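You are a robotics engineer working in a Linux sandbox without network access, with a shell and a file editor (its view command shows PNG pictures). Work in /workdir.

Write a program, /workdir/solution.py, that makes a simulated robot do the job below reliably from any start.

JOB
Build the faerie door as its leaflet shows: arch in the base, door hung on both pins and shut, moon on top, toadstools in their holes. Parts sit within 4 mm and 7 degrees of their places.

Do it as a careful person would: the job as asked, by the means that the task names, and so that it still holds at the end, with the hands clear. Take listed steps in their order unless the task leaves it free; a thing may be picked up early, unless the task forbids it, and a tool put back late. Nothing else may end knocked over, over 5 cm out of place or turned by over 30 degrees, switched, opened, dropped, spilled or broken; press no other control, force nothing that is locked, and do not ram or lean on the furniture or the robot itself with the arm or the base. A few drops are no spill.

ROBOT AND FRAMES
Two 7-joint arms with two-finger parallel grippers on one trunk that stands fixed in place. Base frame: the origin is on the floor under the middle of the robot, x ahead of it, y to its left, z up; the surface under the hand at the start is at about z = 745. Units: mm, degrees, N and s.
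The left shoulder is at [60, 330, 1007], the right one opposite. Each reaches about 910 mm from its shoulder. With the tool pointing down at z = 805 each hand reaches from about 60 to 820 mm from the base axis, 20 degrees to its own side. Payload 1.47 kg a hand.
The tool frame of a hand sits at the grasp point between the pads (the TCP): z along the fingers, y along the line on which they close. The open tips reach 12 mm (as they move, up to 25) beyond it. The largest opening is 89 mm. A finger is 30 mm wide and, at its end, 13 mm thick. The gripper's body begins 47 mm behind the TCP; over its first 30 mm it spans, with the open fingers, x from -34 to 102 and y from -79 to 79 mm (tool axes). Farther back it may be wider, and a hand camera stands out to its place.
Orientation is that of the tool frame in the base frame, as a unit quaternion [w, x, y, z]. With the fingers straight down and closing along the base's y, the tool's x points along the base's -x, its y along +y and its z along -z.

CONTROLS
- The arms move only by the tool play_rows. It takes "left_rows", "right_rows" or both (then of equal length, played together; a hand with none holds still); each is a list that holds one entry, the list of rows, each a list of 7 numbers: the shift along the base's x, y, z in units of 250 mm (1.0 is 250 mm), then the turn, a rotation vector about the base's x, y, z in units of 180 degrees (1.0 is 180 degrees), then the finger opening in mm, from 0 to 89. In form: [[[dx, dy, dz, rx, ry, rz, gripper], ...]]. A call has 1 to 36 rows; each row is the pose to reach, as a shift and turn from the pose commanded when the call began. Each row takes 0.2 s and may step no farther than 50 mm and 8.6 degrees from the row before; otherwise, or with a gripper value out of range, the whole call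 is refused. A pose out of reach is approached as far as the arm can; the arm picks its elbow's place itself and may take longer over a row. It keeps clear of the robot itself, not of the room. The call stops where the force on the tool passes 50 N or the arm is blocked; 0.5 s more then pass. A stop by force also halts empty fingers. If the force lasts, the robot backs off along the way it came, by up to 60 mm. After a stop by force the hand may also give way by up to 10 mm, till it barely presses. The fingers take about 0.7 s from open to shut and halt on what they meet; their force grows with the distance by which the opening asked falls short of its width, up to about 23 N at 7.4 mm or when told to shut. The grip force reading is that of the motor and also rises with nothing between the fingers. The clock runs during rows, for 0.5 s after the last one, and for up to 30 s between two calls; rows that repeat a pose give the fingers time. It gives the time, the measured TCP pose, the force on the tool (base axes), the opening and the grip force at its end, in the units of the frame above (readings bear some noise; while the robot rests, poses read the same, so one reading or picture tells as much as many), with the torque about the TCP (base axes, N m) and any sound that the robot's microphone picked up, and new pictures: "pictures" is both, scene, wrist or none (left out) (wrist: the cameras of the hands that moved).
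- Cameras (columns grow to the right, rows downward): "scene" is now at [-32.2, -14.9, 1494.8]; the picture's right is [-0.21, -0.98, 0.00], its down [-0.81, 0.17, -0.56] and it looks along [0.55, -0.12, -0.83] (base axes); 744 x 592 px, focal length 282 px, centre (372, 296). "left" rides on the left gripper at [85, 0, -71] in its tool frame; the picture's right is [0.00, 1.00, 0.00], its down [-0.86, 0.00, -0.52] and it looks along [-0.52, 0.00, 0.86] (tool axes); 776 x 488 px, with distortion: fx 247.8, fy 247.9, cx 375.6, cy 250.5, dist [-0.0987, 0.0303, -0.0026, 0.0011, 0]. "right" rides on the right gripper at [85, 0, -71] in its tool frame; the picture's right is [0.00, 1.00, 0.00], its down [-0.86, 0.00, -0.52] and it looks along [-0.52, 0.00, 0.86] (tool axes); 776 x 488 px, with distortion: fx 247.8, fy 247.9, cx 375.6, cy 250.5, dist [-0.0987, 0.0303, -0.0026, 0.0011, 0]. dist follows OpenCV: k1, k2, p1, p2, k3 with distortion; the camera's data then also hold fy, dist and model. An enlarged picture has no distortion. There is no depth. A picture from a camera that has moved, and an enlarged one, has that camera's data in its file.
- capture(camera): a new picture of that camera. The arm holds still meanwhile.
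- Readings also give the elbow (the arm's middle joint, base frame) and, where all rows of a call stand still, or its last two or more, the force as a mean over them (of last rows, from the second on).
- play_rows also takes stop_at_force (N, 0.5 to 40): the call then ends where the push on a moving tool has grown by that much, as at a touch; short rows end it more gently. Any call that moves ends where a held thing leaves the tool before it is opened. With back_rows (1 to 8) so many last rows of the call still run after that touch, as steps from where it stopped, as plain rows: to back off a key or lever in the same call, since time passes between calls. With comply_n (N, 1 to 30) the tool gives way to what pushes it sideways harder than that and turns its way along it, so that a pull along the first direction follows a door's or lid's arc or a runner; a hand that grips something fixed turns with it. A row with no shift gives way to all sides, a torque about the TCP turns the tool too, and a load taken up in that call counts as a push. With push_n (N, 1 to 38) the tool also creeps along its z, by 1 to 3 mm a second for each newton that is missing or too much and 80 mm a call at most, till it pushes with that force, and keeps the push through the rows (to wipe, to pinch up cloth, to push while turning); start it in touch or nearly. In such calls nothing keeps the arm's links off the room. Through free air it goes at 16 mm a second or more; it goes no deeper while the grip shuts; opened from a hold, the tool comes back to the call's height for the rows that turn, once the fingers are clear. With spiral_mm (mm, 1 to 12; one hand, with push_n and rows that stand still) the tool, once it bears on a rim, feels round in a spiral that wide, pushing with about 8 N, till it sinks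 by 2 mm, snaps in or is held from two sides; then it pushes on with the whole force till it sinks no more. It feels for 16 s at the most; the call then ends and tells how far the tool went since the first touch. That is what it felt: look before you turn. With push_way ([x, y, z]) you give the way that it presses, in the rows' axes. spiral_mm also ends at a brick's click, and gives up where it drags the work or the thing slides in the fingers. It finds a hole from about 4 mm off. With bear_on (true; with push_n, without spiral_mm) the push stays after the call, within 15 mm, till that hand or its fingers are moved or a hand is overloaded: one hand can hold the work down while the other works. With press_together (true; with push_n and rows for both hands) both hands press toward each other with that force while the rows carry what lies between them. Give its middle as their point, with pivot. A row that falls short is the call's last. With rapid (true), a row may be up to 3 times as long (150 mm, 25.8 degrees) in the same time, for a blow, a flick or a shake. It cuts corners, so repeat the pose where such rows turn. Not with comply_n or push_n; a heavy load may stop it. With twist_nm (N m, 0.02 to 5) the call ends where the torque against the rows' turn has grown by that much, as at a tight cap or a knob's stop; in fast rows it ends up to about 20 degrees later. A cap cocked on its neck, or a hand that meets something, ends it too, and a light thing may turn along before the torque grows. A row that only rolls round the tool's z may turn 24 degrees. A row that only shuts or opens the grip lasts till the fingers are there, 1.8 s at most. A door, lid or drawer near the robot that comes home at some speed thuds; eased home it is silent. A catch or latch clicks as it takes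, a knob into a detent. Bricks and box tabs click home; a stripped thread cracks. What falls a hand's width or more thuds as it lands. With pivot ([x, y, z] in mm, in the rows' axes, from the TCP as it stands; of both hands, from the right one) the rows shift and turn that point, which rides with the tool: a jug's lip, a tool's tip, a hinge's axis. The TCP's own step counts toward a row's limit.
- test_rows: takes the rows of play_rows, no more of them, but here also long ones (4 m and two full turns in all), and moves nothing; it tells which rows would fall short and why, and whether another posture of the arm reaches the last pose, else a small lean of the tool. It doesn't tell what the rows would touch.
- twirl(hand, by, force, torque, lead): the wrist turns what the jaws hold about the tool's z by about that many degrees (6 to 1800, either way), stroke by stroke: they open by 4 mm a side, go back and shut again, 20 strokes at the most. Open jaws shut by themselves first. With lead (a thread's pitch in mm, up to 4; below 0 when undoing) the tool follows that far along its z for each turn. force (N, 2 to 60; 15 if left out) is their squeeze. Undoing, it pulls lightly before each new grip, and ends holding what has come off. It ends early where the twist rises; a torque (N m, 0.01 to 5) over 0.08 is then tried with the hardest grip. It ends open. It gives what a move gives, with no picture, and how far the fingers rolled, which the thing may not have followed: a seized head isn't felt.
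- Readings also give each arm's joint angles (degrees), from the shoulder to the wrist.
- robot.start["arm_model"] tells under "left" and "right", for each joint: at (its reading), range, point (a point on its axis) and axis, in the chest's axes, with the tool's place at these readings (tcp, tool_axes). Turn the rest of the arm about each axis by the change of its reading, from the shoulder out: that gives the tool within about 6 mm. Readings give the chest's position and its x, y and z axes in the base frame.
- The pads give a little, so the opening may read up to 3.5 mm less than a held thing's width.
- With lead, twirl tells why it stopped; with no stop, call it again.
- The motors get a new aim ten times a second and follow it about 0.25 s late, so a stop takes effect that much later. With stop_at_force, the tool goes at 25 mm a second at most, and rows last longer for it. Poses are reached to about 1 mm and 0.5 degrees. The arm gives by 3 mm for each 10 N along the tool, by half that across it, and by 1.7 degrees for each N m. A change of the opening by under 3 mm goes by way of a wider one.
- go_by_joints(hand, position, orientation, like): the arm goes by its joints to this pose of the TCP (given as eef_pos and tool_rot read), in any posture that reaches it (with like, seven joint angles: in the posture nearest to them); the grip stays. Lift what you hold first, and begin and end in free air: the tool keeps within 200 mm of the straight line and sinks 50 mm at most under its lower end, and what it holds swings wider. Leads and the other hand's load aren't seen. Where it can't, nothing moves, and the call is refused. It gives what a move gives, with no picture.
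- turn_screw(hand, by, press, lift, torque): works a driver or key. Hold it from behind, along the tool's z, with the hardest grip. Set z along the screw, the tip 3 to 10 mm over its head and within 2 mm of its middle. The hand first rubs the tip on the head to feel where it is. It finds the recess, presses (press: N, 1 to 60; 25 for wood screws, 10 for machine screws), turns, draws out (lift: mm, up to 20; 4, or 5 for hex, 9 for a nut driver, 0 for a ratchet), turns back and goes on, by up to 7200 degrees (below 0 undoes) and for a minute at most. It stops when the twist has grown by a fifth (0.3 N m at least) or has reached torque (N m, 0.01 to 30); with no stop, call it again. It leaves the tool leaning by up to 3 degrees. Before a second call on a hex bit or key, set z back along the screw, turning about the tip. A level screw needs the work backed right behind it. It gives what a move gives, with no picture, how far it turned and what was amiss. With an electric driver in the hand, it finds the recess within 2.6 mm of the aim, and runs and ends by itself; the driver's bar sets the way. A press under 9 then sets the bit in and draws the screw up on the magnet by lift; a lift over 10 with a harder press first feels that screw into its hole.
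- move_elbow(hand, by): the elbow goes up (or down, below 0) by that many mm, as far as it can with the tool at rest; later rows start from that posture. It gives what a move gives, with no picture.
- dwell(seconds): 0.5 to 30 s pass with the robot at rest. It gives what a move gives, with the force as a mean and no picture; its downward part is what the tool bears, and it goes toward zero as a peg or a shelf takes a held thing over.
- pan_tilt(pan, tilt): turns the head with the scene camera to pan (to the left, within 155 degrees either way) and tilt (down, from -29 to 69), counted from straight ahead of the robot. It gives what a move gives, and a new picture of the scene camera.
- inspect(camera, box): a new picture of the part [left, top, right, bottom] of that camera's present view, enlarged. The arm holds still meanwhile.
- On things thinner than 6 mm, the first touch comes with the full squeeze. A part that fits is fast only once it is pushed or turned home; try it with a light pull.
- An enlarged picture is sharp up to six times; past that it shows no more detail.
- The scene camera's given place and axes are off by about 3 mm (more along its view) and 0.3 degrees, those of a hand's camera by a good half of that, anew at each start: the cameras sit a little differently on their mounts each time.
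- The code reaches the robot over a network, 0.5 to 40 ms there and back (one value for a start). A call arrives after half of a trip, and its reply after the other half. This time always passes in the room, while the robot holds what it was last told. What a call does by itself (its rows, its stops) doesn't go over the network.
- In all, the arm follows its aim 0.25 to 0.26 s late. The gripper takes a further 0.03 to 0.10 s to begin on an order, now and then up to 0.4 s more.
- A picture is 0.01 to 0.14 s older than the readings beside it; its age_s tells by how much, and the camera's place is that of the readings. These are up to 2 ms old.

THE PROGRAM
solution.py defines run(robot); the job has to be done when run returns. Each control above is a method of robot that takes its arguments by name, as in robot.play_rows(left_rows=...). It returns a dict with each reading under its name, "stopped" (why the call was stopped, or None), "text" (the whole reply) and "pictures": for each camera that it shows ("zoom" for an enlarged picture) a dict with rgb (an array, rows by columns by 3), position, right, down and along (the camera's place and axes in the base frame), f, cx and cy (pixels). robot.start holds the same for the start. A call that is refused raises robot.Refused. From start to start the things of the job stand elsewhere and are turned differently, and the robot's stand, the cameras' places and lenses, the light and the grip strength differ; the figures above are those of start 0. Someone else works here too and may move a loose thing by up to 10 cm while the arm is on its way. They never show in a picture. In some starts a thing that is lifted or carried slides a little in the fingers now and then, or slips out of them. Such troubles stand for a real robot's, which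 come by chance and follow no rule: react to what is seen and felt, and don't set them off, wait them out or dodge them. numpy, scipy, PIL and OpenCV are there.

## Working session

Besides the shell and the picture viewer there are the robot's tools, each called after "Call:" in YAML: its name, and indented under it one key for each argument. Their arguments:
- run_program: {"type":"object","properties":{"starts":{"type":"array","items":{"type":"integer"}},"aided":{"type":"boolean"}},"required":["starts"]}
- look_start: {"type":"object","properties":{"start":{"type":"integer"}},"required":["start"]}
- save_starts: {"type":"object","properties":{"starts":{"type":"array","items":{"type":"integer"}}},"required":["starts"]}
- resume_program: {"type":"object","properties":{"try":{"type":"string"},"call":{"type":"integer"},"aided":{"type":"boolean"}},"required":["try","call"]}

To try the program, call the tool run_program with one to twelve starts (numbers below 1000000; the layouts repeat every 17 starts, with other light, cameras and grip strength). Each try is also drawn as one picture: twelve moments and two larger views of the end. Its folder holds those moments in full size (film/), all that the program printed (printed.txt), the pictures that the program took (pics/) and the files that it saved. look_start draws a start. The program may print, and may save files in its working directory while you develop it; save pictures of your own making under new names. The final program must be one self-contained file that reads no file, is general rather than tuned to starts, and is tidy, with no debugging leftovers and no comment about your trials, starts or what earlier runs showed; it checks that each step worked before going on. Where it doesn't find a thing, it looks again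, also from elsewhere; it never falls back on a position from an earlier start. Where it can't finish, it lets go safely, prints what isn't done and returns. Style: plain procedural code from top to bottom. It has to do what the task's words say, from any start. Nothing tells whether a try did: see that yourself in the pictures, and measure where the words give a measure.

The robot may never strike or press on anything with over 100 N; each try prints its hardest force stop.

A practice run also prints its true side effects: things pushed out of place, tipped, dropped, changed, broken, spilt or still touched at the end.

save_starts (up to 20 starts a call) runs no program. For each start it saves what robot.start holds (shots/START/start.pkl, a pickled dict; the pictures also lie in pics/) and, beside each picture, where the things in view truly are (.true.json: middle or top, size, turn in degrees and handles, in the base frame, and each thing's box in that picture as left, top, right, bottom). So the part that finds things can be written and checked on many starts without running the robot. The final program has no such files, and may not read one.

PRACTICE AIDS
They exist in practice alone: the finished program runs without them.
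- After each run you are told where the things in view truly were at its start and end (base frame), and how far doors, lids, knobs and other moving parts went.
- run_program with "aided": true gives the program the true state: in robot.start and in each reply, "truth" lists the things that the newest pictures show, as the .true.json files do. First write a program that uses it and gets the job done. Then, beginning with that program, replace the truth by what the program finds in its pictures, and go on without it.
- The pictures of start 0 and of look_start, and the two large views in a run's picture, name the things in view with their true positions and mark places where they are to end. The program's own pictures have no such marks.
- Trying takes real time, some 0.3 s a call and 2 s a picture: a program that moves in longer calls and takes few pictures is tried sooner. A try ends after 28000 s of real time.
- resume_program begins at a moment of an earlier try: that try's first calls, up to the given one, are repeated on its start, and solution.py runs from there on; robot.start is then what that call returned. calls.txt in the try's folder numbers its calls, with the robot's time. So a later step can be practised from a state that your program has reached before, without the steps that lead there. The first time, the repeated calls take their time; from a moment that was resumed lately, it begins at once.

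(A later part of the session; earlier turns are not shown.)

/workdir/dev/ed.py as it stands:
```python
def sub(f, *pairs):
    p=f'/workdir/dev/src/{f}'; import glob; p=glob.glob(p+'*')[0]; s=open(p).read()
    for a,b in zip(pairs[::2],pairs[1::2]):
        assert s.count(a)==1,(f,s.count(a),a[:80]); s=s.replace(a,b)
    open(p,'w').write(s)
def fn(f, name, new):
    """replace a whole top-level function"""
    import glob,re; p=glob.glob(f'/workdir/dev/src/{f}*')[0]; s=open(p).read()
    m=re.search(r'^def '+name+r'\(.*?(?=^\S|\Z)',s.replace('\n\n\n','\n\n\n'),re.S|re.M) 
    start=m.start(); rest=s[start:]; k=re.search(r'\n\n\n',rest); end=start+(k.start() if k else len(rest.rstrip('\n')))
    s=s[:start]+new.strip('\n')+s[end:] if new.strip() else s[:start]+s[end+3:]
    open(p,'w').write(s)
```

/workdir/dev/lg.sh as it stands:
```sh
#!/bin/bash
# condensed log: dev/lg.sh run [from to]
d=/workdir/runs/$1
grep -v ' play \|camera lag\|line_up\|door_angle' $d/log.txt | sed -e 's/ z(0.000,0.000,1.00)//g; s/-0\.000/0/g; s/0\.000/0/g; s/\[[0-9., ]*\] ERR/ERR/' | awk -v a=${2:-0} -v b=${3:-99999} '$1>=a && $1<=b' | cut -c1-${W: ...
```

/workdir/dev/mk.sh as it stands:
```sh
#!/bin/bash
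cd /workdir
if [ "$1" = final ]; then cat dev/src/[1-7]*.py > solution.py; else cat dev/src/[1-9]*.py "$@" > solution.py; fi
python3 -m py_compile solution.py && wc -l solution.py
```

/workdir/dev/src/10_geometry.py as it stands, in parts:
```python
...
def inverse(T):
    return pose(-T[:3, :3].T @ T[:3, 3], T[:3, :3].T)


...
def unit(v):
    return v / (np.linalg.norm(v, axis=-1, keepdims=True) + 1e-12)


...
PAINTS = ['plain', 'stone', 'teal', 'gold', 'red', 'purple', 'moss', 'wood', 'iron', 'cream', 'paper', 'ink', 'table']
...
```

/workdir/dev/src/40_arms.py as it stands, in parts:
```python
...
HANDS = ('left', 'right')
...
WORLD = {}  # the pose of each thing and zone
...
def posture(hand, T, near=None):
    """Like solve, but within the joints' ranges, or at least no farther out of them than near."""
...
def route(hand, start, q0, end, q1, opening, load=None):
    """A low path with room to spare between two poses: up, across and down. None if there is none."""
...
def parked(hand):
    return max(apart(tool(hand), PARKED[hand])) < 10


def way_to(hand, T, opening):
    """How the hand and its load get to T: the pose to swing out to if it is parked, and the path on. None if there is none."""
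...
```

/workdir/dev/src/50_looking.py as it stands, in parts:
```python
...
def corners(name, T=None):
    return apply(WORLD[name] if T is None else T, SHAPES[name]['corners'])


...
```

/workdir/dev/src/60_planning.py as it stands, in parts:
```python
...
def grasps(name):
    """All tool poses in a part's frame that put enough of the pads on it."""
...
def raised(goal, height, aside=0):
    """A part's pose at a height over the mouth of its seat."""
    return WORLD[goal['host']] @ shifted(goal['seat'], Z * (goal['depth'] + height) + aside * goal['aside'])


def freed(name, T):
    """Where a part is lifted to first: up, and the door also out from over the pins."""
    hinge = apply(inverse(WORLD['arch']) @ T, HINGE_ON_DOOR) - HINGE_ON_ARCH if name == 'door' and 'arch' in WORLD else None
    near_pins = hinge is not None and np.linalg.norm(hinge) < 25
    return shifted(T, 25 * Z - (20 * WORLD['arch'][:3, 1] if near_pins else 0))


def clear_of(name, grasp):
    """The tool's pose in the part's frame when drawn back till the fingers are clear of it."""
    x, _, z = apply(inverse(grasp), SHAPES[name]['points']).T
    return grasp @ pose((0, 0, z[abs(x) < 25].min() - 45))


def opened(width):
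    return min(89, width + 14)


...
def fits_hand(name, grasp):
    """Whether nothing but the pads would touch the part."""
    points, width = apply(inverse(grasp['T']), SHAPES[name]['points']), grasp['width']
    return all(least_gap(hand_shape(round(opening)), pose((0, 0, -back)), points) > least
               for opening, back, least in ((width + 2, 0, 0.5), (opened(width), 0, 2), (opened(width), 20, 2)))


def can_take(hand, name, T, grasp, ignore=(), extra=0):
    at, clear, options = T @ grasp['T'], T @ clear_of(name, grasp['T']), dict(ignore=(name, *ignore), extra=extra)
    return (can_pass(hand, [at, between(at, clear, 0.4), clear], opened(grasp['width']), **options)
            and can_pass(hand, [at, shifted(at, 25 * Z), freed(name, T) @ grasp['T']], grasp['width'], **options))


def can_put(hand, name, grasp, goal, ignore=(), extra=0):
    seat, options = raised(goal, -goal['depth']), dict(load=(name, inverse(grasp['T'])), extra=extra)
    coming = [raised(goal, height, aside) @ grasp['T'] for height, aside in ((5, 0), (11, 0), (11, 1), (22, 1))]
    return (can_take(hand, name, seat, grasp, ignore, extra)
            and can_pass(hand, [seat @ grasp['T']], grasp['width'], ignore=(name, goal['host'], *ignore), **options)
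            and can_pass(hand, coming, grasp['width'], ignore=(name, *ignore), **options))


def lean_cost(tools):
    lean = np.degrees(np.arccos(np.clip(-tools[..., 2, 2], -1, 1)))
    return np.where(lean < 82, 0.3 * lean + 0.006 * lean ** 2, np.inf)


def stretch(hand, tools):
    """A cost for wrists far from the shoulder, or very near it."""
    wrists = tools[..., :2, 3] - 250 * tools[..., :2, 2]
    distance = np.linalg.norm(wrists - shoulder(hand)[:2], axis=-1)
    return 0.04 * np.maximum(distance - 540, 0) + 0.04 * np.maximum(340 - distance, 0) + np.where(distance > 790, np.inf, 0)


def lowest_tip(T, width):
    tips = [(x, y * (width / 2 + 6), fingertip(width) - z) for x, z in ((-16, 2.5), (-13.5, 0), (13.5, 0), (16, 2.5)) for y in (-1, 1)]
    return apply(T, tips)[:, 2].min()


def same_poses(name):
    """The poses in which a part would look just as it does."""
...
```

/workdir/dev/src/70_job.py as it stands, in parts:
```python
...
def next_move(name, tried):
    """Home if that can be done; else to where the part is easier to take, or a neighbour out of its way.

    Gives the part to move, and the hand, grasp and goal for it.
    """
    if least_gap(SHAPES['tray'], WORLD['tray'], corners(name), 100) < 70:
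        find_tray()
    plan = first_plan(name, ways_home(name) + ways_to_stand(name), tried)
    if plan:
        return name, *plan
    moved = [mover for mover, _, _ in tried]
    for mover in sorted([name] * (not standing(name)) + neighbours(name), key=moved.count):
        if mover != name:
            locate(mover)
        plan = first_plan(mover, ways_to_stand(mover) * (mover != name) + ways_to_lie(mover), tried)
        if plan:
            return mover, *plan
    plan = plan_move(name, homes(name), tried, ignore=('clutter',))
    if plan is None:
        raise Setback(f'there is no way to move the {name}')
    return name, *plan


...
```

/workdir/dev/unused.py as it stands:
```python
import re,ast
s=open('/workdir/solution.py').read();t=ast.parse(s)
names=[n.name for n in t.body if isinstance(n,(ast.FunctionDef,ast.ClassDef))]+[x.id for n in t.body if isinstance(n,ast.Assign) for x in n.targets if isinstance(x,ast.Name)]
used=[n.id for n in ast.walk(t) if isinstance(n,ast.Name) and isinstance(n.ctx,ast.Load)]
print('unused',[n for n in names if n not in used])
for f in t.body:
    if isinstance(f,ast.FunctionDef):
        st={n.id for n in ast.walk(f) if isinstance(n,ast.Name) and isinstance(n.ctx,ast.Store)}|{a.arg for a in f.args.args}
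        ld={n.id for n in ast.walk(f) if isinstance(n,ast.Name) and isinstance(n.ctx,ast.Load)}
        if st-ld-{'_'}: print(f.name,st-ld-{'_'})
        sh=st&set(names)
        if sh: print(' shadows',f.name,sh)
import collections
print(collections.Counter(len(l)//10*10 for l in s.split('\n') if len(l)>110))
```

```bash
cd /workdir && cat > /tmp/e.py <<'E'
exec(open('/workdir/dev/ed.py').read())
fn('10','patch','''
def patch(outline, z, paint):
    """Edges round a hole or spot (outline anticlockwise) in a level face of the given paint."""
    points = np.array([(x, y, z) for x, y in outline])
    return [(a, b, Z, Z, np.cross(Z, unit(b - a)), PAINTS.index(paint)) for a, b in zip(points, points[1:])]
''')
fn('60','plan_move','''
def candidate_moves(name, goals, tried):
    """The (hand, part's pose, grasp) choices that keep the tips off the ground, and each one's cost for each goal."""
    floor, seats = corners(name)[:, 2].min(), np.array([raised(goal, -goal['depth']) for goal in goals])
    mouth = seats[0, 2, 3] + goals[0]['depth'] if seats[0, 2, 2] > 0.9 else WORLD['board'][2, 3] + 9
    choices, costs = [], []
    for T in same_poses(name):
        kinds = []
        for grasp in grasps(name):
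            at, there, width = T @ grasp['T'], seats @ grasp['T'], grasp['width']
            if (at[2, 2] > -0.3 or there[0, 2, 2] > -0.1 or kinds.count(grasp['kind']) > 1
                    or lowest_tip(at, width) < floor + 0.8 or lowest_tip(there[0], width) < mouth + 1.5):
                continue
            kinds.append(grasp['kind'])
            turning = np.degrees(np.arccos(np.clip((there[:, :3, :3] * at[:3, :3]).sum(axis=(1, 2)) / 2 - 0.5, -1, 1)))
            cost = grasp['cost'] + lean_cost(at) + lean_cost(there) + 0.02 * turning + [goal['cost'] for goal in goals]
            for hand in HANDS:
                choices.append((hand, T, grasp))
                costs.append(cost + stretch(hand, at) + stretch(hand, there) + 2 * parked(hand)
                             + (0, 8, np.inf)[tried.count((name, hand, grasp['kind']))])
    return choices, np.reshape(costs, (-1, len(goals)))


def can_carry(hand, name, T, grasp, goal):
    """Whether there is a clear path for a part from T to over a goal."""
    start, end = freed(name, T) @ grasp['T'], raised(goal, 22, 1) @ grasp['T']
    q0, q1, lying = posture(hand, start), posture(hand, end), WORLD.pop(name)
    path = q0 is not None and q1 is not None and route(hand, start, q0, end, q1, grasp['width'], (name, inverse(grasp['T'])))
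    WORLD[name] = lying
    return bool(path)


def plan_move(name, goals, tried, most=500, **options):
    """The easiest hand and grasp that take a part from where it is to one of the goals, or None."""
    choices, costs = candidate_moves(name, goals, tried)
    takes, puts, routes = {}, {}, 0
    for row, column in zip(*np.unravel_index(np.argsort(costs, axis=None), costs.shape)):
        (hand, T, grasp), goal = choices[row], goals[column]
        ending = hand, id(grasp), column
        if costs[row, column] > most or len(takes) + len(puts) > 2000 or routes > 12:
            break
        if row not in takes and puts.get(ending, True):
            takes[row] = fits_hand(name, grasp) and can_take(hand, name, T, grasp, **options)
        if takes.get(row) and ending not in puts:
            puts[ending] = can_put(hand, name, grasp, goal, **options)
        if takes.get(row) and puts[ending]:
            routes += 1
            if can_carry(hand, name, T, grasp, goal):
                WORLD[name] = T
                takes[row] = way_to(hand, T @ clear_of(name, grasp['T']), opened(grasp['width']))
                if takes[row]:
                    return hand, grasp, goal
    return None
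''')
E
python3 /tmp/e.py; dev/mk.sh final; python3 dev/unused.py; (python3 dev/chain.py layouts 0 1 2 3 4 5 6 7 8 > /tmp/s1.txt 2>&1 & python3 dev/chain.py layouts 9 10 11 12 13 14 15 16 > /tmp/s2.txt 2>&1; wait; cat /tmp/s1.txt /tmp/s2.txt | tr -d "'")
```

```text
1737 solution.py
unused ['run']
Counter({110: 56, 120: 35, 130: 13, 140: 2})
0 arch:r(0,0,0)c5 0>0 base 1s | door:r(0,0,0)c4 0>0 arch 1s | moon:r(2,0,180)c6 0>0 arch 1s | red:r(0,-10,0)c0 10>10 base 3s | purple:r(0,10,0)c0 10>10 base 3s
1 arch:l(0,0,0)c5 0>0 base 0s | door:l(0,0,0)c4 0>0 arch 0s | moon:l(2,0,180)c6 0>0 arch 1s | red:r(0,0,180)c0 0>0 base 1s | purple:r(0,0,180)c0 0>0 base 1s
2 arch:r(0,0,0)c5 0>0 base 0s | door:r(0,0,0)c4 0>0 arch 0s | moon:r(2,0,180)c6 0>0 arch 0s | red:r(0,-10,0)c0 10>10 base 1s | purple:r(0,0,180)c0 0>0 base 1s
3 arch:r(0,0,0)c5 0>0 base 0s | door:r(0,0,0)c4 0>0 arch 0s | moon:l(1,0,0)c11 0>0 arch 2s | red:r(0,0,180)c0 0>0 base 1s | purple:r(0,0,0)c0 0>0 base 2s
4 arch:l(0,0,0)c5 0>0 base 0s | door:l(0,0,0)c4 0>0 arch 0s | moon:l(2,0,180)c6 0>0 arch 0s | red:r(0,0,0)c0 0>0 base 1s | purple:r(0,0,0)c0 0>0 base 1s
5 arch:r(0,0,0)c5 0>0 base 0s | door:r(0,0,0)c4 0>0 arch 0s | moon:r(2,70,180)c22 22>70 arch 1s | red:r(0,0,180)c0 0>0 base 1s | purple:r(0,0,180)c0 0>0 base 1s
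6 arch:r(0,0,0)c5 0>0 base 0s | door:r(0,0,0)c4 0>0 arch 0s | red:r(1,-80,0)c21 15>6 bed 12s | moon:l(0,-50,180)c19 16>50 stand 2s | moon:r(2,0,0)c6 0>0 arch 0s | red:r(0,-40,0)c0 34>40 base 2s | purple:r(0,10,180)c0 10>10 base 1s
7 arch:l(0,0,0)c5 0>0 base 0s | door:r(0,0,0)c4 0>0 arch 1s | moon:r(2,0,0)c6 0>0 arch 0s | red:l(0,0,180)c0 0>0 base 1s | purple:r(0,0,0)c0 0>0 base 1s
8 arch:r(0,0,0)c5 0>0 base 0s | door:r(0,0,0)c4 0>0 arch 0s | moon:r(1,0,180)c11 0>0 arch 0s | red:r(0,0,0)c0 0>0 base 2s | purple:r(0,-10,180)c0 10>10 base 2s
9 arch:l(0,-20,0)c5 20>20 base 1s | door:l(0,0,0)c4 0>0 arch 1s | moon:r(2,0,180)c6 0>0 arch 1s | red:r(0,0,0)c0 0>0 base 3s | purple:r(0,0,0)c0 0>0 base 2s
10 arch:r(0,0,0)c5 0>0 base 0s | door:r(0,0,0)c4 0>0 arch 0s | moon:r(2,0,0)c6 0>0 arch 0s | red:r(0,-10,180)c0 10>10 base 2s | purple:r(0,0,0)c0 0>0 base 1s
11 arch:l(0,0,0)c5 0>0 base 0s | door:l(0,0,0)c4 0>0 arch 0s | moon:r(2,0,180)c6 0>0 arch 0s | red:l(0,10,0)c0 10>10 base 1s | purple:l(0,0,0)c0 0>0 base 1s
12 arch:r(0,0,0)c5 0>0 base 0s | door:r(0,0,0)c4 0>0 arch 0s | moon:r(2,0,180)c6 0>0 arch 0s | red:r(0,10,180)c0 10>10 base 2s | purple:r(0,0,180)c0 0>0 base 1s
13 arch:r(0,0,0)c5 0>0 base 0s | door:r(0,0,0)c4 0>0 arch 0s | moon:r(2,0,180)c6 0>0 arch 1s | red:r(0,0,0)c0 0>0 base 1s | purple:r(0,-10,0)c0 10>10 base 2s
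14 arch:r(0,0,0)c5 0>0 base 0s | door:r(0,0,0)c4 0>0 arch 0s | moon:l(1,0,180)c12 0>0 arch 1s | red:r(0,0,0)c0 0>0 base 2s | purple:r(0,0,0)c0 0>0 base 1s
15 arch:l(0,0,0)c5 0>0 base 0s | door:r(0,0,0)c4 0>0 arch 0s | moon:r(2,0,180)c6 0>0 arch 1s | red:l(0,-70,0)c1 15>70 base 2s | purple:l(0,0,0)c0 0>0 base 1s
16 arch:r(0,0,0)c5 0>0 base 0s | door:r(0,0,0)c4 0>0 arch 0s | moon:r(2,-20,180)c7 20>20 arch 0s | red:r(0,0,180)c0 0>0 base 1s | purple:l(0,0,180)c0 0>0 base 1s
```

```bash
cd /workdir && dev/mk.sh && df -h /workdir | tail -1
```

```text
1842 solution.py
/dev/vda        252G  2.7G   79G   4% /
```

Call:
run_program:
  starts: [17,18,19,20,21,22,23,24]

```text
start 17: the program ran to its end; ended at 674 s after 311 calls; force stops 0; side effects: none; picture: runs/018_start17/film.png
truly, at the start (base frame, mm): mossy base middle [449.0, -344.0, 768.0], turned -12.0 degrees; stone arch middle [502.0, -11.0, 835.0], turned -98.0 degrees; teal faerie door middle [396.0, 12.0, 810.0], turned -98.0 degrees; gold moon topper middle [492.0, -106.0, 772.0], turned -176.0 degrees; red toadstool middle [359.0, -208.0, 792.0], turned 141.0 degrees; purple toadstool middle [344.0, -21.0, 783.0], turned -62.0 degrees; purple t-shirt middle [431.0, -588.0, 783.0]; faerie door project board middle [421.0, -131.0, 755.0], turned -98.0 degrees; laundry tray middle [427.0, -580.0, 772.0], turned -90.0 degrees; door leaflet middle [715.0, 87.0, 878.0], turned -90.0 degrees
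truly, at the end (base frame, mm): mossy base middle [449.0, -344.0, 768.0], turned -12.0 degrees; stone arch middle [454.0, -319.0, 848.0], turned -12.0 degrees; teal faerie door middle [412.0, 65.0, 810.0], turned 82.0 degrees; gold moon topper middle [492.0, -106.0, 772.0], turned -176.0 degrees; red toadstool middle [359.0, -208.0, 792.0], turned 141.0 degrees; purple toadstool middle [314.0, -215.0, 783.0], turned -60.0 degrees; folded green t-shirt middle [407.0, 355.0, 776.0], turned -89.0 degrees; folded green t-shirt middle [417.0, 360.0, 755.0], turned -91.0 degrees; half moon middle [372.0, 553.0, 751.0], turned -65.0 degrees
door: the door does not go in
door: there is no way to move the door
door: there is no way to move the door
door: there is no way to move the door
door: there is no way to move the door
door: there is no way to move the door
door: there is no way to move the door
door: there is no way to move the door
door: there is no way to move the door
door: there is no way to move the door
door: there is no way to move the door
door: there is no way to move the door
Not done: door, moon, red, purple
calls 311 pics 133 clock 673.8 real 733

start 18: the program ran to its end; ended at 536 s after 259 calls; force stops 0; side effects: none; picture: runs/018_start18/film.png
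truly, at the start (base frame, mm): mossy base middle [437.0, -92.0, 768.0], turned -81.0 degrees; stone arch middle [490.0, 109.0, 835.0], turned -90.0 degrees; teal faerie door middle [382.0, 118.0, 810.0], turned -90.0 degrees; gold moon topper middle [247.0, -91.0, 763.0], turned 95.0 degrees; red toadstool middle [327.0, 129.0, 792.0], turned -171.0 degrees; purple toadstool middle [435.0, -266.0, 774.0], turned -134.0 degrees; faerie door project board middle [426.0, -20.0, 755.0], turned -90.0 degrees; purple t-shirt middle [431.0, -488.0, 783.0]; door leaflet middle [727.0, 261.0, 878.0], turned -84.0 degrees; laundry tray middle [427.0, -480.0, 772.0], turned -90.0 degrees; folded green t-shirt middle [407.0, 455.0, 776.0], turned -89.0 degrees; folded green t-shirt middle [417.0, 460.0, 755.0], turned -91.0 degrees
truly, at the end (base frame, mm): mossy base middle [437.0, -92.0, 768.0], turned -81.0 degrees; stone arch middle [461.0, -88.0, 848.0], turned -81.0 degrees; teal faerie door middle [450.0, -82.0, 842.0], turned -80.0 degrees; gold moon topper middle [467.0, -87.0, 938.0], turned 99.0 degrees; red toadstool middle [422.0, -164.0, 805.0], turned -26.0 degrees; purple toadstool middle [397.0, -25.0, 796.0], turned -140.0 degrees; folded green t-shirt middle [407.0, 455.0, 776.0], turned -89.0 degrees; folded green t-shirt middle [417.0, 460.0, 755.0], turned -91.0 degrees; purple t-shirt middle [431.0, -488.0, 783.0]; laundry tray middle [427.0, -480.0, 772.0], turned -90.0 degrees
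The faerie door is built.
calls 259 pics 96 clock 536.2 real 442

start 19: the program ran to its end; ended at 555 s after 272 calls; force stops 0; side effects: none; picture: runs/018_start19/film.png
truly, at the start (base frame, mm): mossy base middle [494.0, -282.0, 768.0], turned -96.0 degrees; stone arch middle [539.0, -56.0, 835.0], turned -96.0 degrees; teal faerie door middle [432.0, -36.0, 810.0], turned -96.0 degrees; gold moon topper middle [594.0, -32.0, 772.0], turned 75.0 degrees; red toadstool middle [315.0, -289.0, 792.0], turned 171.0 degrees; purple toadstool middle [614.0, -151.0, 774.0], turned -153.0 degrees; faerie door project board middle [461.0, -178.0, 755.0], turned -96.0 degrees; door leaflet middle [786.0, 27.0, 878.0], turned -93.0 degrees; purple t-shirt middle [481.0, -638.0, 783.0]; laundry tray middle [477.0, -630.0, 772.0], turned -90.0 degrees; folded green t-shirt middle [457.0, 305.0, 776.0], turned -89.0 degrees; folded green t-shirt middle [467.0, 310.0, 755.0], turned -91.0 degrees
truly, at the end (base frame, mm): mossy base middle [494.0, -282.0, 768.0], turned -96.0 degrees; stone arch middle [518.0, -286.0, 848.0], turned -96.0 degrees; teal faerie door middle [508.0, -277.0, 842.0], turned -97.0 degrees; gold moon topper middle [525.0, -286.0, 938.0], turned 83.0 degrees; red toadstool middle [459.0, -347.0, 805.0], turned 83.0 degrees; purple toadstool middle [474.0, -205.0, 796.0], turned -154.0 degrees; folded green t-shirt middle [457.0, 305.0, 776.0], turned -89.0 degrees; folded green t-shirt middle [467.0, 310.0, 755.0], turned -91.0 degrees; half moon middle [422.0, 503.0, 751.0], turned -65.0 degrees; sign letter a middle [337.0, 497.0, 751.0], turned -70.0 degrees
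The faerie door is built.
calls 272 pics 109 clock 554.9 real 467

start 20: the program ran to its end; ended at 581 s after 262 calls; force stops 0; side effects: none; picture: runs/018_start20/film.png
truly, at the start (base frame, mm): mossy base middle [504.0, -144.0, 768.0], turned 127.0 degrees; stone arch middle [486.0, 98.0, 835.0], turned -90.0 degrees; teal faerie door middle [378.0, 105.0, 810.0], turned -90.0 degrees; gold moon topper middle [234.0, -71.0, 763.0], turned 49.0 degrees; red toadstool middle [326.0, -48.0, 792.0], turned 18.0 degrees; purple toadstool middle [311.0, 36.0, 783.0], turned 171.0 degrees; faerie door project board middle [424.0, -32.0, 755.0], turned -90.0 degrees; door leaflet middle [737.0, 160.0, 878.0], turned -90.0 degrees; purple t-shirt middle [431.0, -538.0, 783.0]; laundry tray middle [427.0, -530.0, 772.0], turned -90.0 degrees; folded green t-shirt middle [407.0, 405.0, 776.0], turned -89.0 degrees; folded green t-shirt middle [417.0, 409.0, 755.0], turned -91.0 degrees
truly, at the end (base frame, mm): mossy base middle [504.0, -144.0, 768.0], turned 127.0 degrees; stone arch middle [484.0, -158.0, 848.0], turned 127.0 degrees; teal faerie door middle [497.0, -158.0, 842.0], turned 127.0 degrees; gold moon topper middle [478.0, -163.0, 938.0], turned 127.0 degrees; red toadstool middle [485.0, -73.0, 805.0], turned 15.0 degrees; purple toadstool middle [571.0, -186.0, 796.0], turned 169.0 degrees; folded green t-shirt middle [407.0, 405.0, 776.0], turned -89.0 degrees; folded green t-shirt middle [417.0, 409.0, 755.0], turned -91.0 degrees; purple t-shirt middle [431.0, -538.0, 783.0]
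The faerie door is built.
calls 262 pics 98 clock 580.8 real 493

start 21: the program ran to its end; ended at 536 s after 271 calls; force stops 0; side effects: none; picture: runs/018_start21/film.png
truly, at the start (base frame, mm): mossy base middle [560.0, -49.0, 768.0], turned -9.0 degrees; stone arch middle [531.0, 184.0, 835.0], turned -90.0 degrees; teal faerie door middle [423.0, 192.0, 810.0], turned -90.0 degrees; gold moon topper middle [463.0, 115.0, 772.0], turned -39.0 degrees; red toadstool middle [462.0, -211.0, 783.0], turned -55.0 degrees; purple toadstool middle [292.0, -29.0, 774.0], turned -140.0 degrees; purple t-shirt middle [481.0, -438.0, 783.0]; laundry tray middle [477.0, -430.0, 772.0], turned -90.0 degrees; faerie door project board middle [468.0, 54.0, 755.0], turned -90.0 degrees
truly, at the end (base frame, mm): mossy base middle [560.0, -49.0, 768.0], turned -9.0 degrees; stone arch middle [565.0, -25.0, 848.0], turned -9.0 degrees; teal faerie door middle [555.0, -34.0, 842.0], turned -8.0 degrees; gold moon topper middle [565.0, -19.0, 938.0], turned -9.0 degrees; red toadstool middle [624.0, -87.0, 805.0], turned -54.0 degrees; purple toadstool middle [483.0, -66.0, 796.0], turned -136.0 degrees; folded green t-shirt middle [457.0, 505.0, 776.0], turned -89.0 degrees; purple t-shirt middle [481.0, -438.0, 783.0]; folded green t-shirt middle [467.0, 510.0, 755.0], turned -91.0 degrees; laundry tray middle [477.0, -430.0, 772.0], turned -90.0 degrees
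The faerie door is built.
calls 271 pics 105 clock 535.6 real 472

start 22: the program ran to its end; ended at 532 s after 225 calls; force stops 0; side effects: none; picture: runs/018_start22/film.png
truly, at the start (base frame, mm): mossy base middle [509.0, -199.0, 768.0], turned -44.0 degrees; stone arch middle [489.0, 83.0, 835.0], turned -90.0 degrees; teal faerie door middle [380.0, 91.0, 810.0], turned -90.0 degrees; gold moon topper middle [338.0, -303.0, 752.0], turned -138.0 degrees; red toadstool middle [261.0, 58.0, 783.0], turned -77.0 degrees; purple toadstool middle [442.0, -33.0, 783.0], turned -170.0 degrees; faerie door project board middle [424.0, -47.0, 755.0], turned -90.0 degrees; purple t-shirt middle [431.0, -538.0, 783.0]; door leaflet middle [693.0, 227.0, 878.0], turned -88.0 degrees; laundry tray middle [427.0, -530.0, 772.0], turned -90.0 degrees; folded green t-shirt middle [407.0, 405.0, 776.0], turned -89.0 degrees; folded green t-shirt middle [417.0, 410.0, 755.0], turned -91.0 degrees
truly, at the end (base frame, mm): mossy base middle [509.0, -199.0, 768.0], turned -44.0 degrees; stone arch middle [527.0, -182.0, 848.0], turned -44.0 degrees; teal faerie door middle [514.0, -184.0, 842.0], turned -44.0 degrees; gold moon topper middle [531.0, -178.0, 938.0], turned -45.0 degrees; red toadstool middle [540.0, -267.0, 805.0], turned -80.0 degrees; purple toadstool middle [436.0, -168.0, 796.0], turned -171.0 degrees; folded green t-shirt middle [407.0, 405.0, 776.0], turned -89.0 degrees; folded green t-shirt middle [417.0, 410.0, 755.0], turned -91.0 degrees; purple t-shirt middle [431.0, -538.0, 783.0]
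The faerie door is built.
calls 225 pics 86 clock 531.8 real 451

start 23: the program ran to its end; ended at 595 s after 277 calls; force stops 0; side effects: none; picture: runs/018_start23/film.png
truly, at the start (base frame, mm): mossy base middle [626.0, -206.0, 768.0], turned -68.0 degrees; stone arch middle [580.0, 40.0, 835.0], turned -90.0 degrees; teal faerie door middle [472.0, 48.0, 810.0], turned -90.0 degrees; gold moon topper middle [341.0, -272.0, 760.0], turned -156.0 degrees; red toadstool middle [379.0, -313.0, 766.0], turned -175.0 degrees; purple toadstool middle [338.0, -204.0, 774.0], turned 13.0 degrees; faerie door project board middle [517.0, -90.0, 755.0], turned -90.0 degrees; folded green t-shirt middle [507.0, 356.0, 776.0], turned -89.0 degrees; door leaflet middle [823.0, 140.0, 878.0], turned -90.0 degrees; folded green t-shirt middle [517.0, 360.0, 755.0], turned -91.0 degrees
truly, at the end (base frame, mm): mossy base middle [626.0, -206.0, 768.0], turned -68.0 degrees; stone arch middle [649.0, -196.0, 848.0], turned -68.0 degrees; teal faerie door middle [636.0, -193.0, 842.0], turned -67.0 degrees; gold moon topper middle [655.0, -194.0, 938.0], turned -68.0 degrees; red toadstool middle [627.0, -279.0, 805.0], turned 167.0 degrees; purple toadstool middle [572.0, -149.0, 796.0], turned 59.0 degrees; folded green t-shirt middle [507.0, 356.0, 776.0], turned -89.0 degrees; folded green t-shirt middle [517.0, 360.0, 755.0], turned -91.0 degrees; sign letter a middle [387.0, 547.0, 751.0], turned -70.0 degrees
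The faerie door is built.
calls 277 pics 97 clock 595.3 real 496

start 24: the program ran to its end; ended at 603 s after 276 calls; force stops 0; side effects: none; picture: runs/018_start24/film.png
truly, at the start (base frame, mm): mossy base middle [614.0, -78.0, 768.0], turned 91.0 degrees; stone arch middle [580.0, 140.0, 835.0], turned -90.0 degrees; teal faerie door middle [472.0, 148.0, 810.0], turned -90.0 degrees; gold moon topper middle [346.0, 112.0, 763.0], turned -75.0 degrees; red toadstool middle [479.0, 57.0, 792.0], turned 71.0 degrees; purple toadstool middle [378.0, -123.0, 783.0], turned -103.0 degrees; faerie door project board middle [517.0, 10.0, 755.0], turned -90.0 degrees; folded green t-shirt middle [507.0, 456.0, 776.0], turned -89.0 degrees; folded green t-shirt middle [517.0, 460.0, 755.0], turned -91.0 degrees; purple t-shirt middle [531.0, -488.0, 783.0]; laundry tray middle [527.0, -480.0, 772.0], turned -90.0 degrees; door leaflet middle [822.0, 100.0, 878.0], turned -91.0 degrees
truly, at the end (base frame, mm): mossy base middle [614.0, -78.0, 768.0], turned 91.0 degrees; stone arch middle [589.0, -78.0, 848.0], turned 92.0 degrees; teal faerie door middle [600.0, -85.0, 842.0], turned 92.0 degrees; gold moon topper middle [583.0, -78.0, 938.0], turned -88.0 degrees; red toadstool middle [640.0, -9.0, 805.0], turned 27.0 degrees; purple toadstool middle [645.0, -151.0, 796.0], turned -100.0 degrees; folded green t-shirt middle [507.0, 456.0, 776.0], turned -89.0 degrees; folded green t-shirt middle [517.0, 460.0, 755.0], turned -91.0 degrees; purple t-shirt middle [531.0, -488.0, 783.0]
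red: the red is not where it was
The faerie door is built.
calls 276 pics 97 clock 603.4 real 527
```

```bash
cd /workdir && python3 dev/stat.py 018; W=210 dev/lg.sh 018_start17 | grep -v "measure arch" | sed -n '30,130p'
```

```text
018_start17 survey |arch:r(0,0,0) ok[3.4] |door:r(0,0,0) toboard survey slid(4mm,1d) slid(7mm,3d) ok[0.5] |door:l(0,0,0) toboard MISS[4.8 4.6] MISS[5.5 5.6] MISS[5.3 5.3] MISS[5.6 5.5] !!the door does not go in put_down toboard ok[5.2 5.2] |purple:l(0,0,180) toboard ok[3.2] !!there is no way to move the door !!there is no way to move the door !!there is no way to move the door !!there is no way to move the door !!there is no way to move the door !!there is no way to move the door !!there is no way to move the door !!there is no way to move the door !!there is no way to move the door !!there is no way to move the door !!there is no way to move the door
018_start18 survey |arch:l(0,0,0) ok[2.7] |door:l(0,0,0) ok[2.6] shut_door |moon:l(2,0,0) ok[2.3] |red:l(0,-130,180) toboard slid(5mm,3d) ok[3.2] |red:r(0,-40,0) slid(3mm,3d) ok[2.3] |purple:r(0,0,0) ok[2.9] left[]
018_start19 survey |arch:r(0,0,0) MISS[15.8] ok[3.] |door:r(0,0,0) ok[3.] shut_door |moon:r(2,0,0) ok[2.5] |red:r(0,-10,0) ok[2.8] |purple:r(0,0,180) MISS[14.9] ok[3.] left[door] left[door] left[door]
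018_start20 survey |arch:l(0,0,0) ok[2.5] |door:r(0,0,0) ok[3.1] shut_door |moon:r(2,10,180) ok[2.3] |red:r(0,0,0) ok[2.5] |purple:r(0,0,180) ok[2.5] left[door] left[door] left[door]
018_start21 survey |arch:l(0,0,0) ok[2.4] |arch:r(0,0,0) slid(3mm,0d) MISS[17.9] ok[17.3 S-14.8] |door:r(0,0,0) ok[3.1] shut_door |moon:l(2,0,180) ok[1.8] |red:r(0,0,0) ok[1.8] |purple:r(0,0,0) ok[3.3] left[]
018_start22 survey |arch:r(0,0,0) ok[2.6] |door:r(0,0,0) ok[2.9] shut_door |moon:r(2,-70,0) ok[2.1] |red:r(0,0,0) ok[3.9] |purple:r(0,0,0) ok[3.7] left[door] left[]
018_start23 survey |arch:r(0,0,0) ok[2.7] |door:r(0,0,0) ok[2.3] shut_door |red:r(1,-80,180) toboard ok[2.3] |moon:l(0,50,0) toboard ok[4.5] |moon:r(2,0,180) ok[2.5] |red:r(0,-40,0) ok[2.4] |purple:r(0,-10,0) ok[3.] left[]
018_start24 survey |arch:l(0,0,0) ok[3.] |door:r(0,0,0) ok[2.9] shut_door |moon:r(2,0,180) ok[2.9] |red:r(0,0,180) !!the red is not where it was survey |red:l(1,-110,180) toboard ok[3.5] |red:l(0,-40,0) ok[2.3] |purple:r(0,0,0) ok[2.6] left[]
 69  172s     hold arch #24 [0.71, 0.69] shift [-0.1 -0.2  0.5] turn [0.1 0.  0. ] [0.68, 0.68, 0.1, 0.08] 
 69  172s    lower -> True
 69  172s    let_go right 
 71  175s   locate arch 
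 75  181s    measure base [#27,#28] <449.0,-344.9,754.0 yaw-11.6> sure 0.76 moved [0.6 0.1] 
 75  181s    measure base [#27,#28] <449.0,-344.8,754.0 yaw-11.6> sure 0.76 moved [0.6 0.1] 
 75  181s  fit_part -> True
 75  181s  fit_part door 
 75  181s   locate door 
 79  189s    measure door [#29,#30] <399.0,3.3,752.4 yaw-98.3 z(0.006,0,1.00)> sure 0.54 moved [1.5 0.6] 
 79  189s    measure door [#29,#30] <400.7,3.6,752.2 yaw81.4 z(-0.010,-0.003,1.00)> sure 0.35 moved [0.8 1.3] 
 79  192s    plan_move door -> None (3.0s)
 79  194s    plan_move door -> None (2.5s)
 79  198s    plan_move door -> None (3.5s)
 79  198s    plan_move door -> [right,grasp(0, 0, 0)c4<0.0,0.0,104.4 yaw180.0 z(0,0,-1.00)>,goal(board<-130.0,-40.0,9.0 yaw0.0>)] (0.3s)
 79  198s   next_move door -> [door,right,grasp(0, 0, 0)c4<0.0,0.0,104.4 yaw180.0 z(0,0,-1.00)>,goal(board<-130.0,-40.0,9.0 yaw0.0>)] (9.3s)
 79  198s   take right door grasp(0, 0, 0)c4<0.0,0.0,104.4 yaw180.0 z(0,0,-1.00)> 
 81  207s    measure door [#31] <399.1,4.3,752.4 yaw-98.3 z(0.006,0,1.00)> sure 0.78 moved [1. 0.] 
 86  214s   put right goal(board<-130.0,-40.0,9.0 yaw0.0>) 
 88  219s    measure board [#32] <433.5,-43.9,745.0 yaw-98.5 z(0,0,1.00)> sure 0.14 moved [0.2 0.1] 
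 88  219s    measure board [#32] <433.5,-43.9,745.0 yaw-98.5 z(0,0,1.00)> sure 0.14 moved [0.2 0.1] 
 88  219s    locate board 
 92  232s     measure board [#33,#34] <432.9,-50.3,743.7 yaw-98.2 z(0.011,0.004,1.00)> sure 0.23 moved [6.6 0.7] 
 92  232s     survey 
100  258s      measure board [#35,#36,#37] <431.5,-47.5,745.0 yaw-98.2 z(0,0,1.00)> sure 0.20 moved [4.1 0.1] 
103  262s      measure base [#35,#36,#37] <448.8,-345.6,754.0 yaw-11.4> sure 0.41 moved [0.8 0.2] 
103  262s      align base [ 1.7 -0.2 -1.5] [-0.02, -0.06, 0.04] 0.65
103  262s      search_flat leaflet -> [<714.4,87.1,745.0 yaw-90.1>,0.42] (0.2s)
103  262s      measure red [#35,#36,#37,#38] <358.6,-206.7,753.4 yaw-97.7 z(0.002,-0.015,1.00)> sure 0.54 moved [1.5 1. ] 
103  262s      measure purple [#35,#36,#37,#38] <344.2,-19.6,753.6 yaw89.2 z(0.005,-0.026,1.00)> sure 0.58 moved [3.  2.8] 
103  262s      measure moon [#35,#36,#37,#38] <491.2,-105.9,754.3 yaw3.0 z(0.013,0.009,1.00)> sure 0.49 moved [2.  2.1] 
109  278s     measure board [#39,#40] <431.2,-52.8,742.5 yaw-98.2 z(-0.013,0.009,1.00)> sure 0.31 moved [5.8 0.9] 
111  283s    measure board [#41] <430.4,-52.6,742.7 yaw-98.2 z(-0.013,0.009,1.00)> sure 0.26 moved [0.9 0. ] 
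111  283s    measure board [#41] <430.4,-52.6,742.7 yaw-98.2 z(-0.013,0.009,1.00)> sure 0.26 moved [0.9 0. ] 
114  285s     hold door #42 [0.06, 0.35] shift [-3.8 -0.6 -1.8] turn [ 0.3 -1.4  0.8] [0.36, 0.23] 
119  289s     hold door #45 [0.06, 0.35] shift [-3.9 -0.   6.8] turn [ 0.1  2.7 -0.9] [0.43, 0.24, 0.23, 0.27] 
123  293s     hold door #48 [0.06, 0.35] shift [-0.2 -0.   0.1] turn [ 0.  -0.2 -0.1] [0.44, 0.2, 0.22, 0.15] 
125  295s    lower right goal(board<-130.0,-40.0,9.0 yaw0.0>) True 
129  301s     hold door #51 [0.06, 0.36] shift [-2.3  1.2 -2.1] turn [-0.7 -2.4 -0.1] [0.47, 0.35, 0.19] 
129  301s    lower -> True
129  301s    let_go right 
131  303s   locate door 
135  308s    measure door [#54,#55] <410.0,89.9,752.1 yaw-98.1 z(0.007,-0.003,1.00)> sure 0.80 moved [9.9 3.7] 
135  308s    measure door [#54,#55] <409.9,89.8,752.0 yaw81.8 z(0.007,-0.002,1.00)> sure 0.50 moved [9.8 3.7] 
135  311s    plan_move door -> None (2.3s)
135  313s    plan_move door -> None (2.9s)
135  317s    plan_move door -> None (3.4s)
135  317s    plan_move door -> [left,grasp(0, 0, 0)c4<0.0,0.0,104.4 yaw180.0 z(0,0,-1.00)>,goal(board<-130.0,-40.0,9.0 yaw0.0>)] (0.3s)
135  317s   next_move door -> [door,left,grasp(0, 0, 0)c4<0.0,0.0,104.4 yaw180.0 z(0,0,-1.00)>,goal(board<-130.0,-40.0,9.0 yaw0.0>)] (8.9s)
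135  317s   take left door grasp(0, 0, 0)c4<0.0,0.0,104.4 yaw180.0 z(0,0,-1.00)> 
140  324s    measure door [#56] <408.8,89.8,752.2 yaw-98.3 z(0.007,-0.003,1.00)> sure 0.75 moved [1.3 0.2] 
147  330s   put left goal(board<-130.0,-40.0,9.0 yaw0.0>) 
148  331s    measure board [#57] <429.6,-52.5,742.8 yaw-97.9 z(-0.013,0.009,1.00)> sure 0.19 moved [0.8 0.3] 
148  331s    measure board [#57] <429.6,-52.5,742.8 yaw-97.9 z(-0.013,0.009,1.00)> sure 0.19 moved [0.8 0.3] 
148  331s    locate board 
153  341s     measure board [#58,#59] <430.2,-61.3,742.8 yaw-98.1 z(-0.001,-0.001,1.00)> sure 0.39 moved [8.7 0.9] 
156  350s    measure board [#60] <429.3,-61.2,743.0 yaw-98.2 z(-0.001,-0.001,1.00)> sure 0.33 moved [1.  0.1] 
156  350s    measure board [#60] <429.3,-61.2,743.0 yaw-98.2 z(-0.001,-0.001,1.00)> sure 0.33 moved [1.  0.1] 
159  353s     hold door #61 [0.1, 0.4] shift [-0.1 -1.4 -2. ] turn [-0.2 -0.4  0.1] [0.77, 0.44, 0.42] 
161  356s    lower left goal(board<-130.0,-40.0,9.0 yaw0.0>) True 
164  362s     measure board [#64] <429.1,-61.2,743.0 yaw-98.2 z(-0.001,-0.001,1.00)> sure 0.31 moved [0.2 0.1] 
164  362s     measure board [#64] <429.1,-61.3,743.0 yaw-98.2 z(-0.001,-0.001,1.00)> sure 0.31 moved [0.2 0.1] 
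167  364s     hold door #65 [0.08, 0.41] shift [ 0.2 -0.2 -0.9] turn [ 0.1 -0.1  0. ] [0.6, 0.45] 
167  364s    lower -> False
169  367s    measure board [#68] <430.0,-61.4,743.3 yaw-98.2 z(-0.001,-0.001,1.00)> sure 0.29 moved [1. 0.] 
169  367s    measure board [#68] <430.0,-61.4,743.3 yaw-98.2 z(-0.001,-0.001,1.00)> sure 0.29 moved [1. 0.] 
172  370s     hold door #69 [0.1, 0.39] shift [-0.1  0.5 -0.1] turn [-0.2 -0.1 -0.3] [0.73, 0.42, 0.44] 
175  372s    lower left goal(board<-130.0,-40.0,9.0 yaw0.0>) True 
178  377s     measure board [#72] <429.5,-61.3,743.4 yaw-98.2 z(-0.001,-0.001,1.00)> sure 0.30 moved [0.5 0. ] 
178  377s     measure board [#72] <429.5,-61.3,743.4 yaw-98.2 z(-0.001,-0.001,1.00)> sure 0.30 moved [0.5 0. ] 
181  379s     hold door #73 [0.08, 0.39] shift [ 0.1 -0.3 -0.2] turn [0.2 0.  0.1] [0.52, 0.39] 
181  379s    lower -> False
183  382s    measure board [#76] <429.5,-61.4,743.3 yaw-98.2 z(-0.001,-0.001,1.00)> sure 0.33 moved [0. 0.] 
183  382s    measure board [#76] <429.5,-61.4,743.3 yaw-98.2 z(-0.001,-0.001,1.00)> sure 0.33 moved [0. 0.] 
186  385s     hold door #77 [0.09, 0.39] shift [-0.   0.1  0.3] turn [-0.1  0.1  0.1] [0.75, 0.43, 0.44] 
189  387s    lower left goal(board<-130.0,-40.0,9.0 yaw0.0>) True 
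192  391s     measure board [#80] <429.7,-61.4,743.4 yaw-98.2 z(-0.001,-0.001,1.00)> sure 0.31 moved [0.2 0. ] 
192  391s     measure board [#80] <429.7,-61.4,743.4 yaw-98.2 z(-0.001,-0.001,1.00)> sure 0.31 moved [0.2 0. ] 
195  393s     hold door #81 [0.08, 0.4] shift [ 0.  -0.1 -0.4] turn [ 0.1 -0.1 -0. ] [0.63, 0.47] 
195  393s    lower -> False
197  396s    measure board [#84] <429.0,-61.3,743.3 yaw-98.2 z(-0.001,-0.001,1.00)> sure 0.32 moved [0.7 0. ] 
197  396s    measure board [#84] <429.0,-61.3,743.3 yaw-98.2 z(-0.001,-0.001,1.00)> sure 0.32 moved [0.7 0. ] 
200  399s     hold door #85 [0.09, 0.39] shift [ 0.  -0.   0.2] turn [-0.1  0.1  0.1] [0.72, 0.46, 0.41] 
201  400s    lower left goal(board<-130.0,-40.0,9.0 yaw0.0>) True 
204  406s     measure board [#88] <429.3,-61.5,743.4 yaw-98.2 z(-0.001,-0.001,1.00)> sure 0.31 moved [0.4 0. ] 
204  406s     measure board [#88] <429.3,-61.5,743.4 yaw-98.2 z(-0.001,-0.001,1.00)> sure 0.31 moved [0.4 0. ] 
207  408s     hold door #89 [0.07, 0.4] shift [-0.   0.1 -0.2] turn [ 0.1 -0.1 -0.2] [0.57, 0.5] 
207  408s    lower -> False
208  410s    !! put the door does not go in
208  410s   recover 
208  410s    put_down left 
208  410s     put left goal(board<-130.0,-40.0,9.0 yaw180.0>) 
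209  411s      measure board [#92] <429.7,-61.6,743.4 yaw-98.2 z(-0.001,-0.001,1.00)> sure 0.33 moved [0.4 0. ] 
209  411s      measure board [#92] <429.7,-61.6,743.4 yaw-98.2 z(-0.001,-0.001,1.00)> sure 0.33 moved [0.4 0. ] 
212  414s       hold door #93 [0.1, 0.39] shift [-0.  -0.   0.3] turn [-0.   0.   0.1] [0.72, 0.42, 0.41] 
216  424s      lower left goal(board<-130.0,-40.0,9.0 yaw180.0>) False 
219  429s       measure board [#96] <431.0,-61.8,743.3 yaw-98.3 z(-0.001,-0.001,1.00)> sure 0.26 moved [1.2 0.1] 
219  429s       measure board [#96] <431.0,-61.8,743.3 yaw-98.3 z(-0.001,-0.001,1.00)> sure 0.26 moved [1.2 0.1] 
222  432s       hold door #97 [0.15, 0.41] shift [-0.3  1.   0.1] turn [-0.6 -0.1 -0.3] [0.41, 0.27, 0.32, 0.35] 
222  432s      lower -> True
222  432s      let_go left 
```

View /workdir/runs/018_start17/film.png

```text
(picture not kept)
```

```bash
cd /workdir && W=200 dev/lg.sh 018_start17 | sed -n '1,22p'; grep -H "board" runs/018_start*/log.txt | grep -E "search_flat board|measure board" | awk '{print}' | cut -c1-170 | grep -v start17 | head -40
```

```text
  4    6s  search_flat board -> [<438.4,-43.2,745.0 yaw-98.5 z(0,0,1.00)>,0.31] (0.2s)
  4    6s  search_flat base -> [<453.1,-346.2,754.0 yaw-11.9 z(0,0,1.00)>,0.70] (0.1s)
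  4    6s  search_flat leaflet -> [<720.9,85.4,745.0 yaw-90.3>,0.36] (0.1s)
  4    6s  calibration_views right 
 13   27s  calibration_views -> [[#2,#3,#4,#5],<449.1,-345.0,751.6 yaw-11.6>]
 13   27s  calibration_views left 
 27   77s  calibration_views -> [[#6,#7,#8,#9],<448.3,-345.4,754.2 yaw-11.6>]
 27   77s  survey 
 35   96s   measure board [#10,#11,#12] <433.4,-43.9,745.0 yaw-98.3 z(0,0,1.00)> sure 0.13 moved [5.1 0.2] 
 39  100s   measure base [#10,#11,#12] <449.6,-344.4,754.0 yaw-11.5> sure 0.60 moved [1.6 0.1] 
 39  100s   align base [ 2.2  1.6 -1.6] [-0.16, -0.23, -0.21] 0.71
 39  100s   search_flat leaflet -> [<714.9,87.9,745.0 yaw-89.9>,0.36] (0.1s)
 39  100s   measure door [#10,#11,#12,#13] <412.3,95.0,756.7 yaw-97.9 z(0.070,-0.003,1.00)> sure 0.00 moved [7.3 4. ] 
 39  104s   search door -> [<400.2,4.2,752.1 yaw-97.7 z(0.005,0.001,1.00)>,0.36] (3.7s)
 39  105s   search red -> [<359.4,-205.8,752.5 yaw-97.8 z(0.007,-0.031,1.00)>,0.55] (0.5s)
 39  107s   search purple -> [<343.5,-16.7,753.9 yaw89.1 z(0.031,-0.067,1.00)>,0.42] (2.8s)
 39  111s   search moon -> [<493.1,-105.7,753.6 yaw3.3 z(-0.019,0.026,1.00)>,0.40] (3.9s)
 39  112s   measure arch [#10,#11,#12,#13] <517.9,77.4,765.2 yaw-95.0 z(0.022,0.004,1.00)> sure 0.12 moved [14.6  3.7] 
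 39  118s   search arch -> [<509.3,-12.0,753.9 yaw-98.3 z(0.006,0.005,1.00)>,0.47] (6.3s)
 39  118s  fit_part arch 
 39  118s   locate arch 
 44  130s    measure arch [#14,#15] <508.4,-11.8,752.9 yaw-98.2 z(-0.003,-0.003,1.00)> sure 0.79 moved [1.3 0.7] 
runs/018_start18/log.txt:  4   10s  search_flat board -> [<427.7,-26.1,745.0 yaw-90.7 z(0.000,-0.000,1.00)>,0.34] (0.1s)
runs/018_start18/log.txt: 35   87s   measure board [#10,#11,#12] <426.0,-19.4,745.3 yaw-90.6 z(0.000,-0.000,1.00)> sure 0.35 moved [7.  0.1] 
runs/018_start18/log.txt:168  314s    measure board [#60] <427.0,-18.7,745.2 yaw-90.5 z(-0.000,-0.000,1.00)> sure 0.66 moved [1.2 0. ] 
runs/018_start18/log.txt:168  314s    measure board [#60] <427.0,-18.7,745.2 yaw-90.5 z(-0.000,-0.000,1.00)> sure 0.66 moved [1.2 0. ] 
runs/018_start19/log.txt:  5   10s  search_flat board -> [<466.7,-179.5,745.0 yaw-96.1 z(0.000,-0.000,1.00)>,0.49] (0.1s)
runs/018_start19/log.txt: 38   94s   measure board [#10,#11,#12] <461.2,-177.1,744.6 yaw-96.0 z(0.000,-0.000,1.00)> sure 0.34 moved [5.9 0.2] 
runs/018_start20/log.txt:  4    8s  search_flat board -> [<427.5,-29.9,745.0 yaw-89.4 z(0.000,0.000,1.00)>,0.43] (0.1s)
runs/018_start20/log.txt: 18   39s   search_flat board -> [<427.5,-29.8,745.0 yaw-89.4 z(0.000,0.000,1.00)>,0.52] (0.1s)
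runs/018_start20/log.txt: 49  120s   measure board [#15,#16,#17] <424.0,-31.7,745.0 yaw-89.4 z(-0.000,0.000,1.00)> sure 0.40 moved [4. 0.] 
runs/018_start21/log.txt:  4   11s  search_flat board -> [<468.5,51.0,745.0 yaw-90.1 z(0.000,0.000,1.00)>,0.63] (0.1s)
runs/018_start21/log.txt: 33   85s   measure board [#10,#11,#12] <467.6,54.5,745.0 yaw-89.8 z(-0.000,-0.000,1.00)> sure 0.26 moved [3.7 0.3] 
runs/018_start22/log.txt:  4    8s  search_flat board -> [<427.7,-50.6,745.0 yaw-90.6 z(0.000,0.000,1.00)>,0.48] (0.2s)
runs/018_start22/log.txt: 36   98s   measure board [#10,#11,#12] <424.2,-47.3,745.0 yaw-90.1 z(0.000,0.000,1.00)> sure 0.42 moved [4.8 0.5] 
runs/018_start23/log.txt:  5   12s  search_flat board -> [<521.9,-92.0,745.0 yaw-90.0 z(0.000,-0.000,1.00)>,0.40] (0.1s)
runs/018_start23/log.txt: 37   92s   measure board [#10,#11,#12] <517.4,-88.8,744.4 yaw-89.8 z(-0.000,0.000,1.00)> sure 0.46 moved [5.5 0.2] 
runs/018_start23/log.txt:139  281s    measure board [#48] <517.3,-88.4,744.4 yaw-89.9 z(0.000,-0.000,1.00)> sure 0.28 moved [0.4 0. ] 
runs/018_start23/log.txt:139  281s    measure board [#48] <517.3,-88.4,744.4 yaw-89.9 z(0.000,-0.000,1.00)> sure 0.28 moved [0.4 0. ] 
runs/018_start23/log.txt:165  322s    measure board [#55] <517.5,-89.0,744.4 yaw-90.0 z(0.000,-0.000,1.00)> sure 0.53 moved [0.6 0.1] 
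runs/018_start23/log.txt:165  322s    measure board [#55] <517.5,-89.0,744.4 yaw-90.0 z(0.000,-0.000,1.00)> sure 0.53 moved [0.5 0.1] 
runs/018_start24/log.txt:  4    9s  search_flat board -> [<500.0,13.5,745.0 yaw-89.8 z(0.000,0.000,1.00)>,0.30] (0.3s)
runs/018_start24/log.txt: 36   96s   measure board [#10,#11,#12] <517.6,11.2,745.0 yaw-89.9 z(-0.000,-0.000,1.00)> sure 0.45 moved [17.7  0.1] 
runs/018_start24/log.txt:171  340s     measure board [#60,#61,#62] <517.6,10.0,745.0 yaw-89.9 z(-0.000,0.000,1.00)> sure 0.33 moved [1.2 0. ] 
runs/018_start24/log.txt:191  385s    measure board [#67] <517.9,11.8,744.9 yaw-90.0 z(-0.000,-0.000,1.00)> sure 0.63 moved [1.8 0.1] 
runs/018_start24/log.txt:191  385s    measure board [#67] <517.9,11.8,744.9 yaw-90.0 z(-0.000,-0.000,1.00)> sure 0.63 moved [1.8 0.1] 
```

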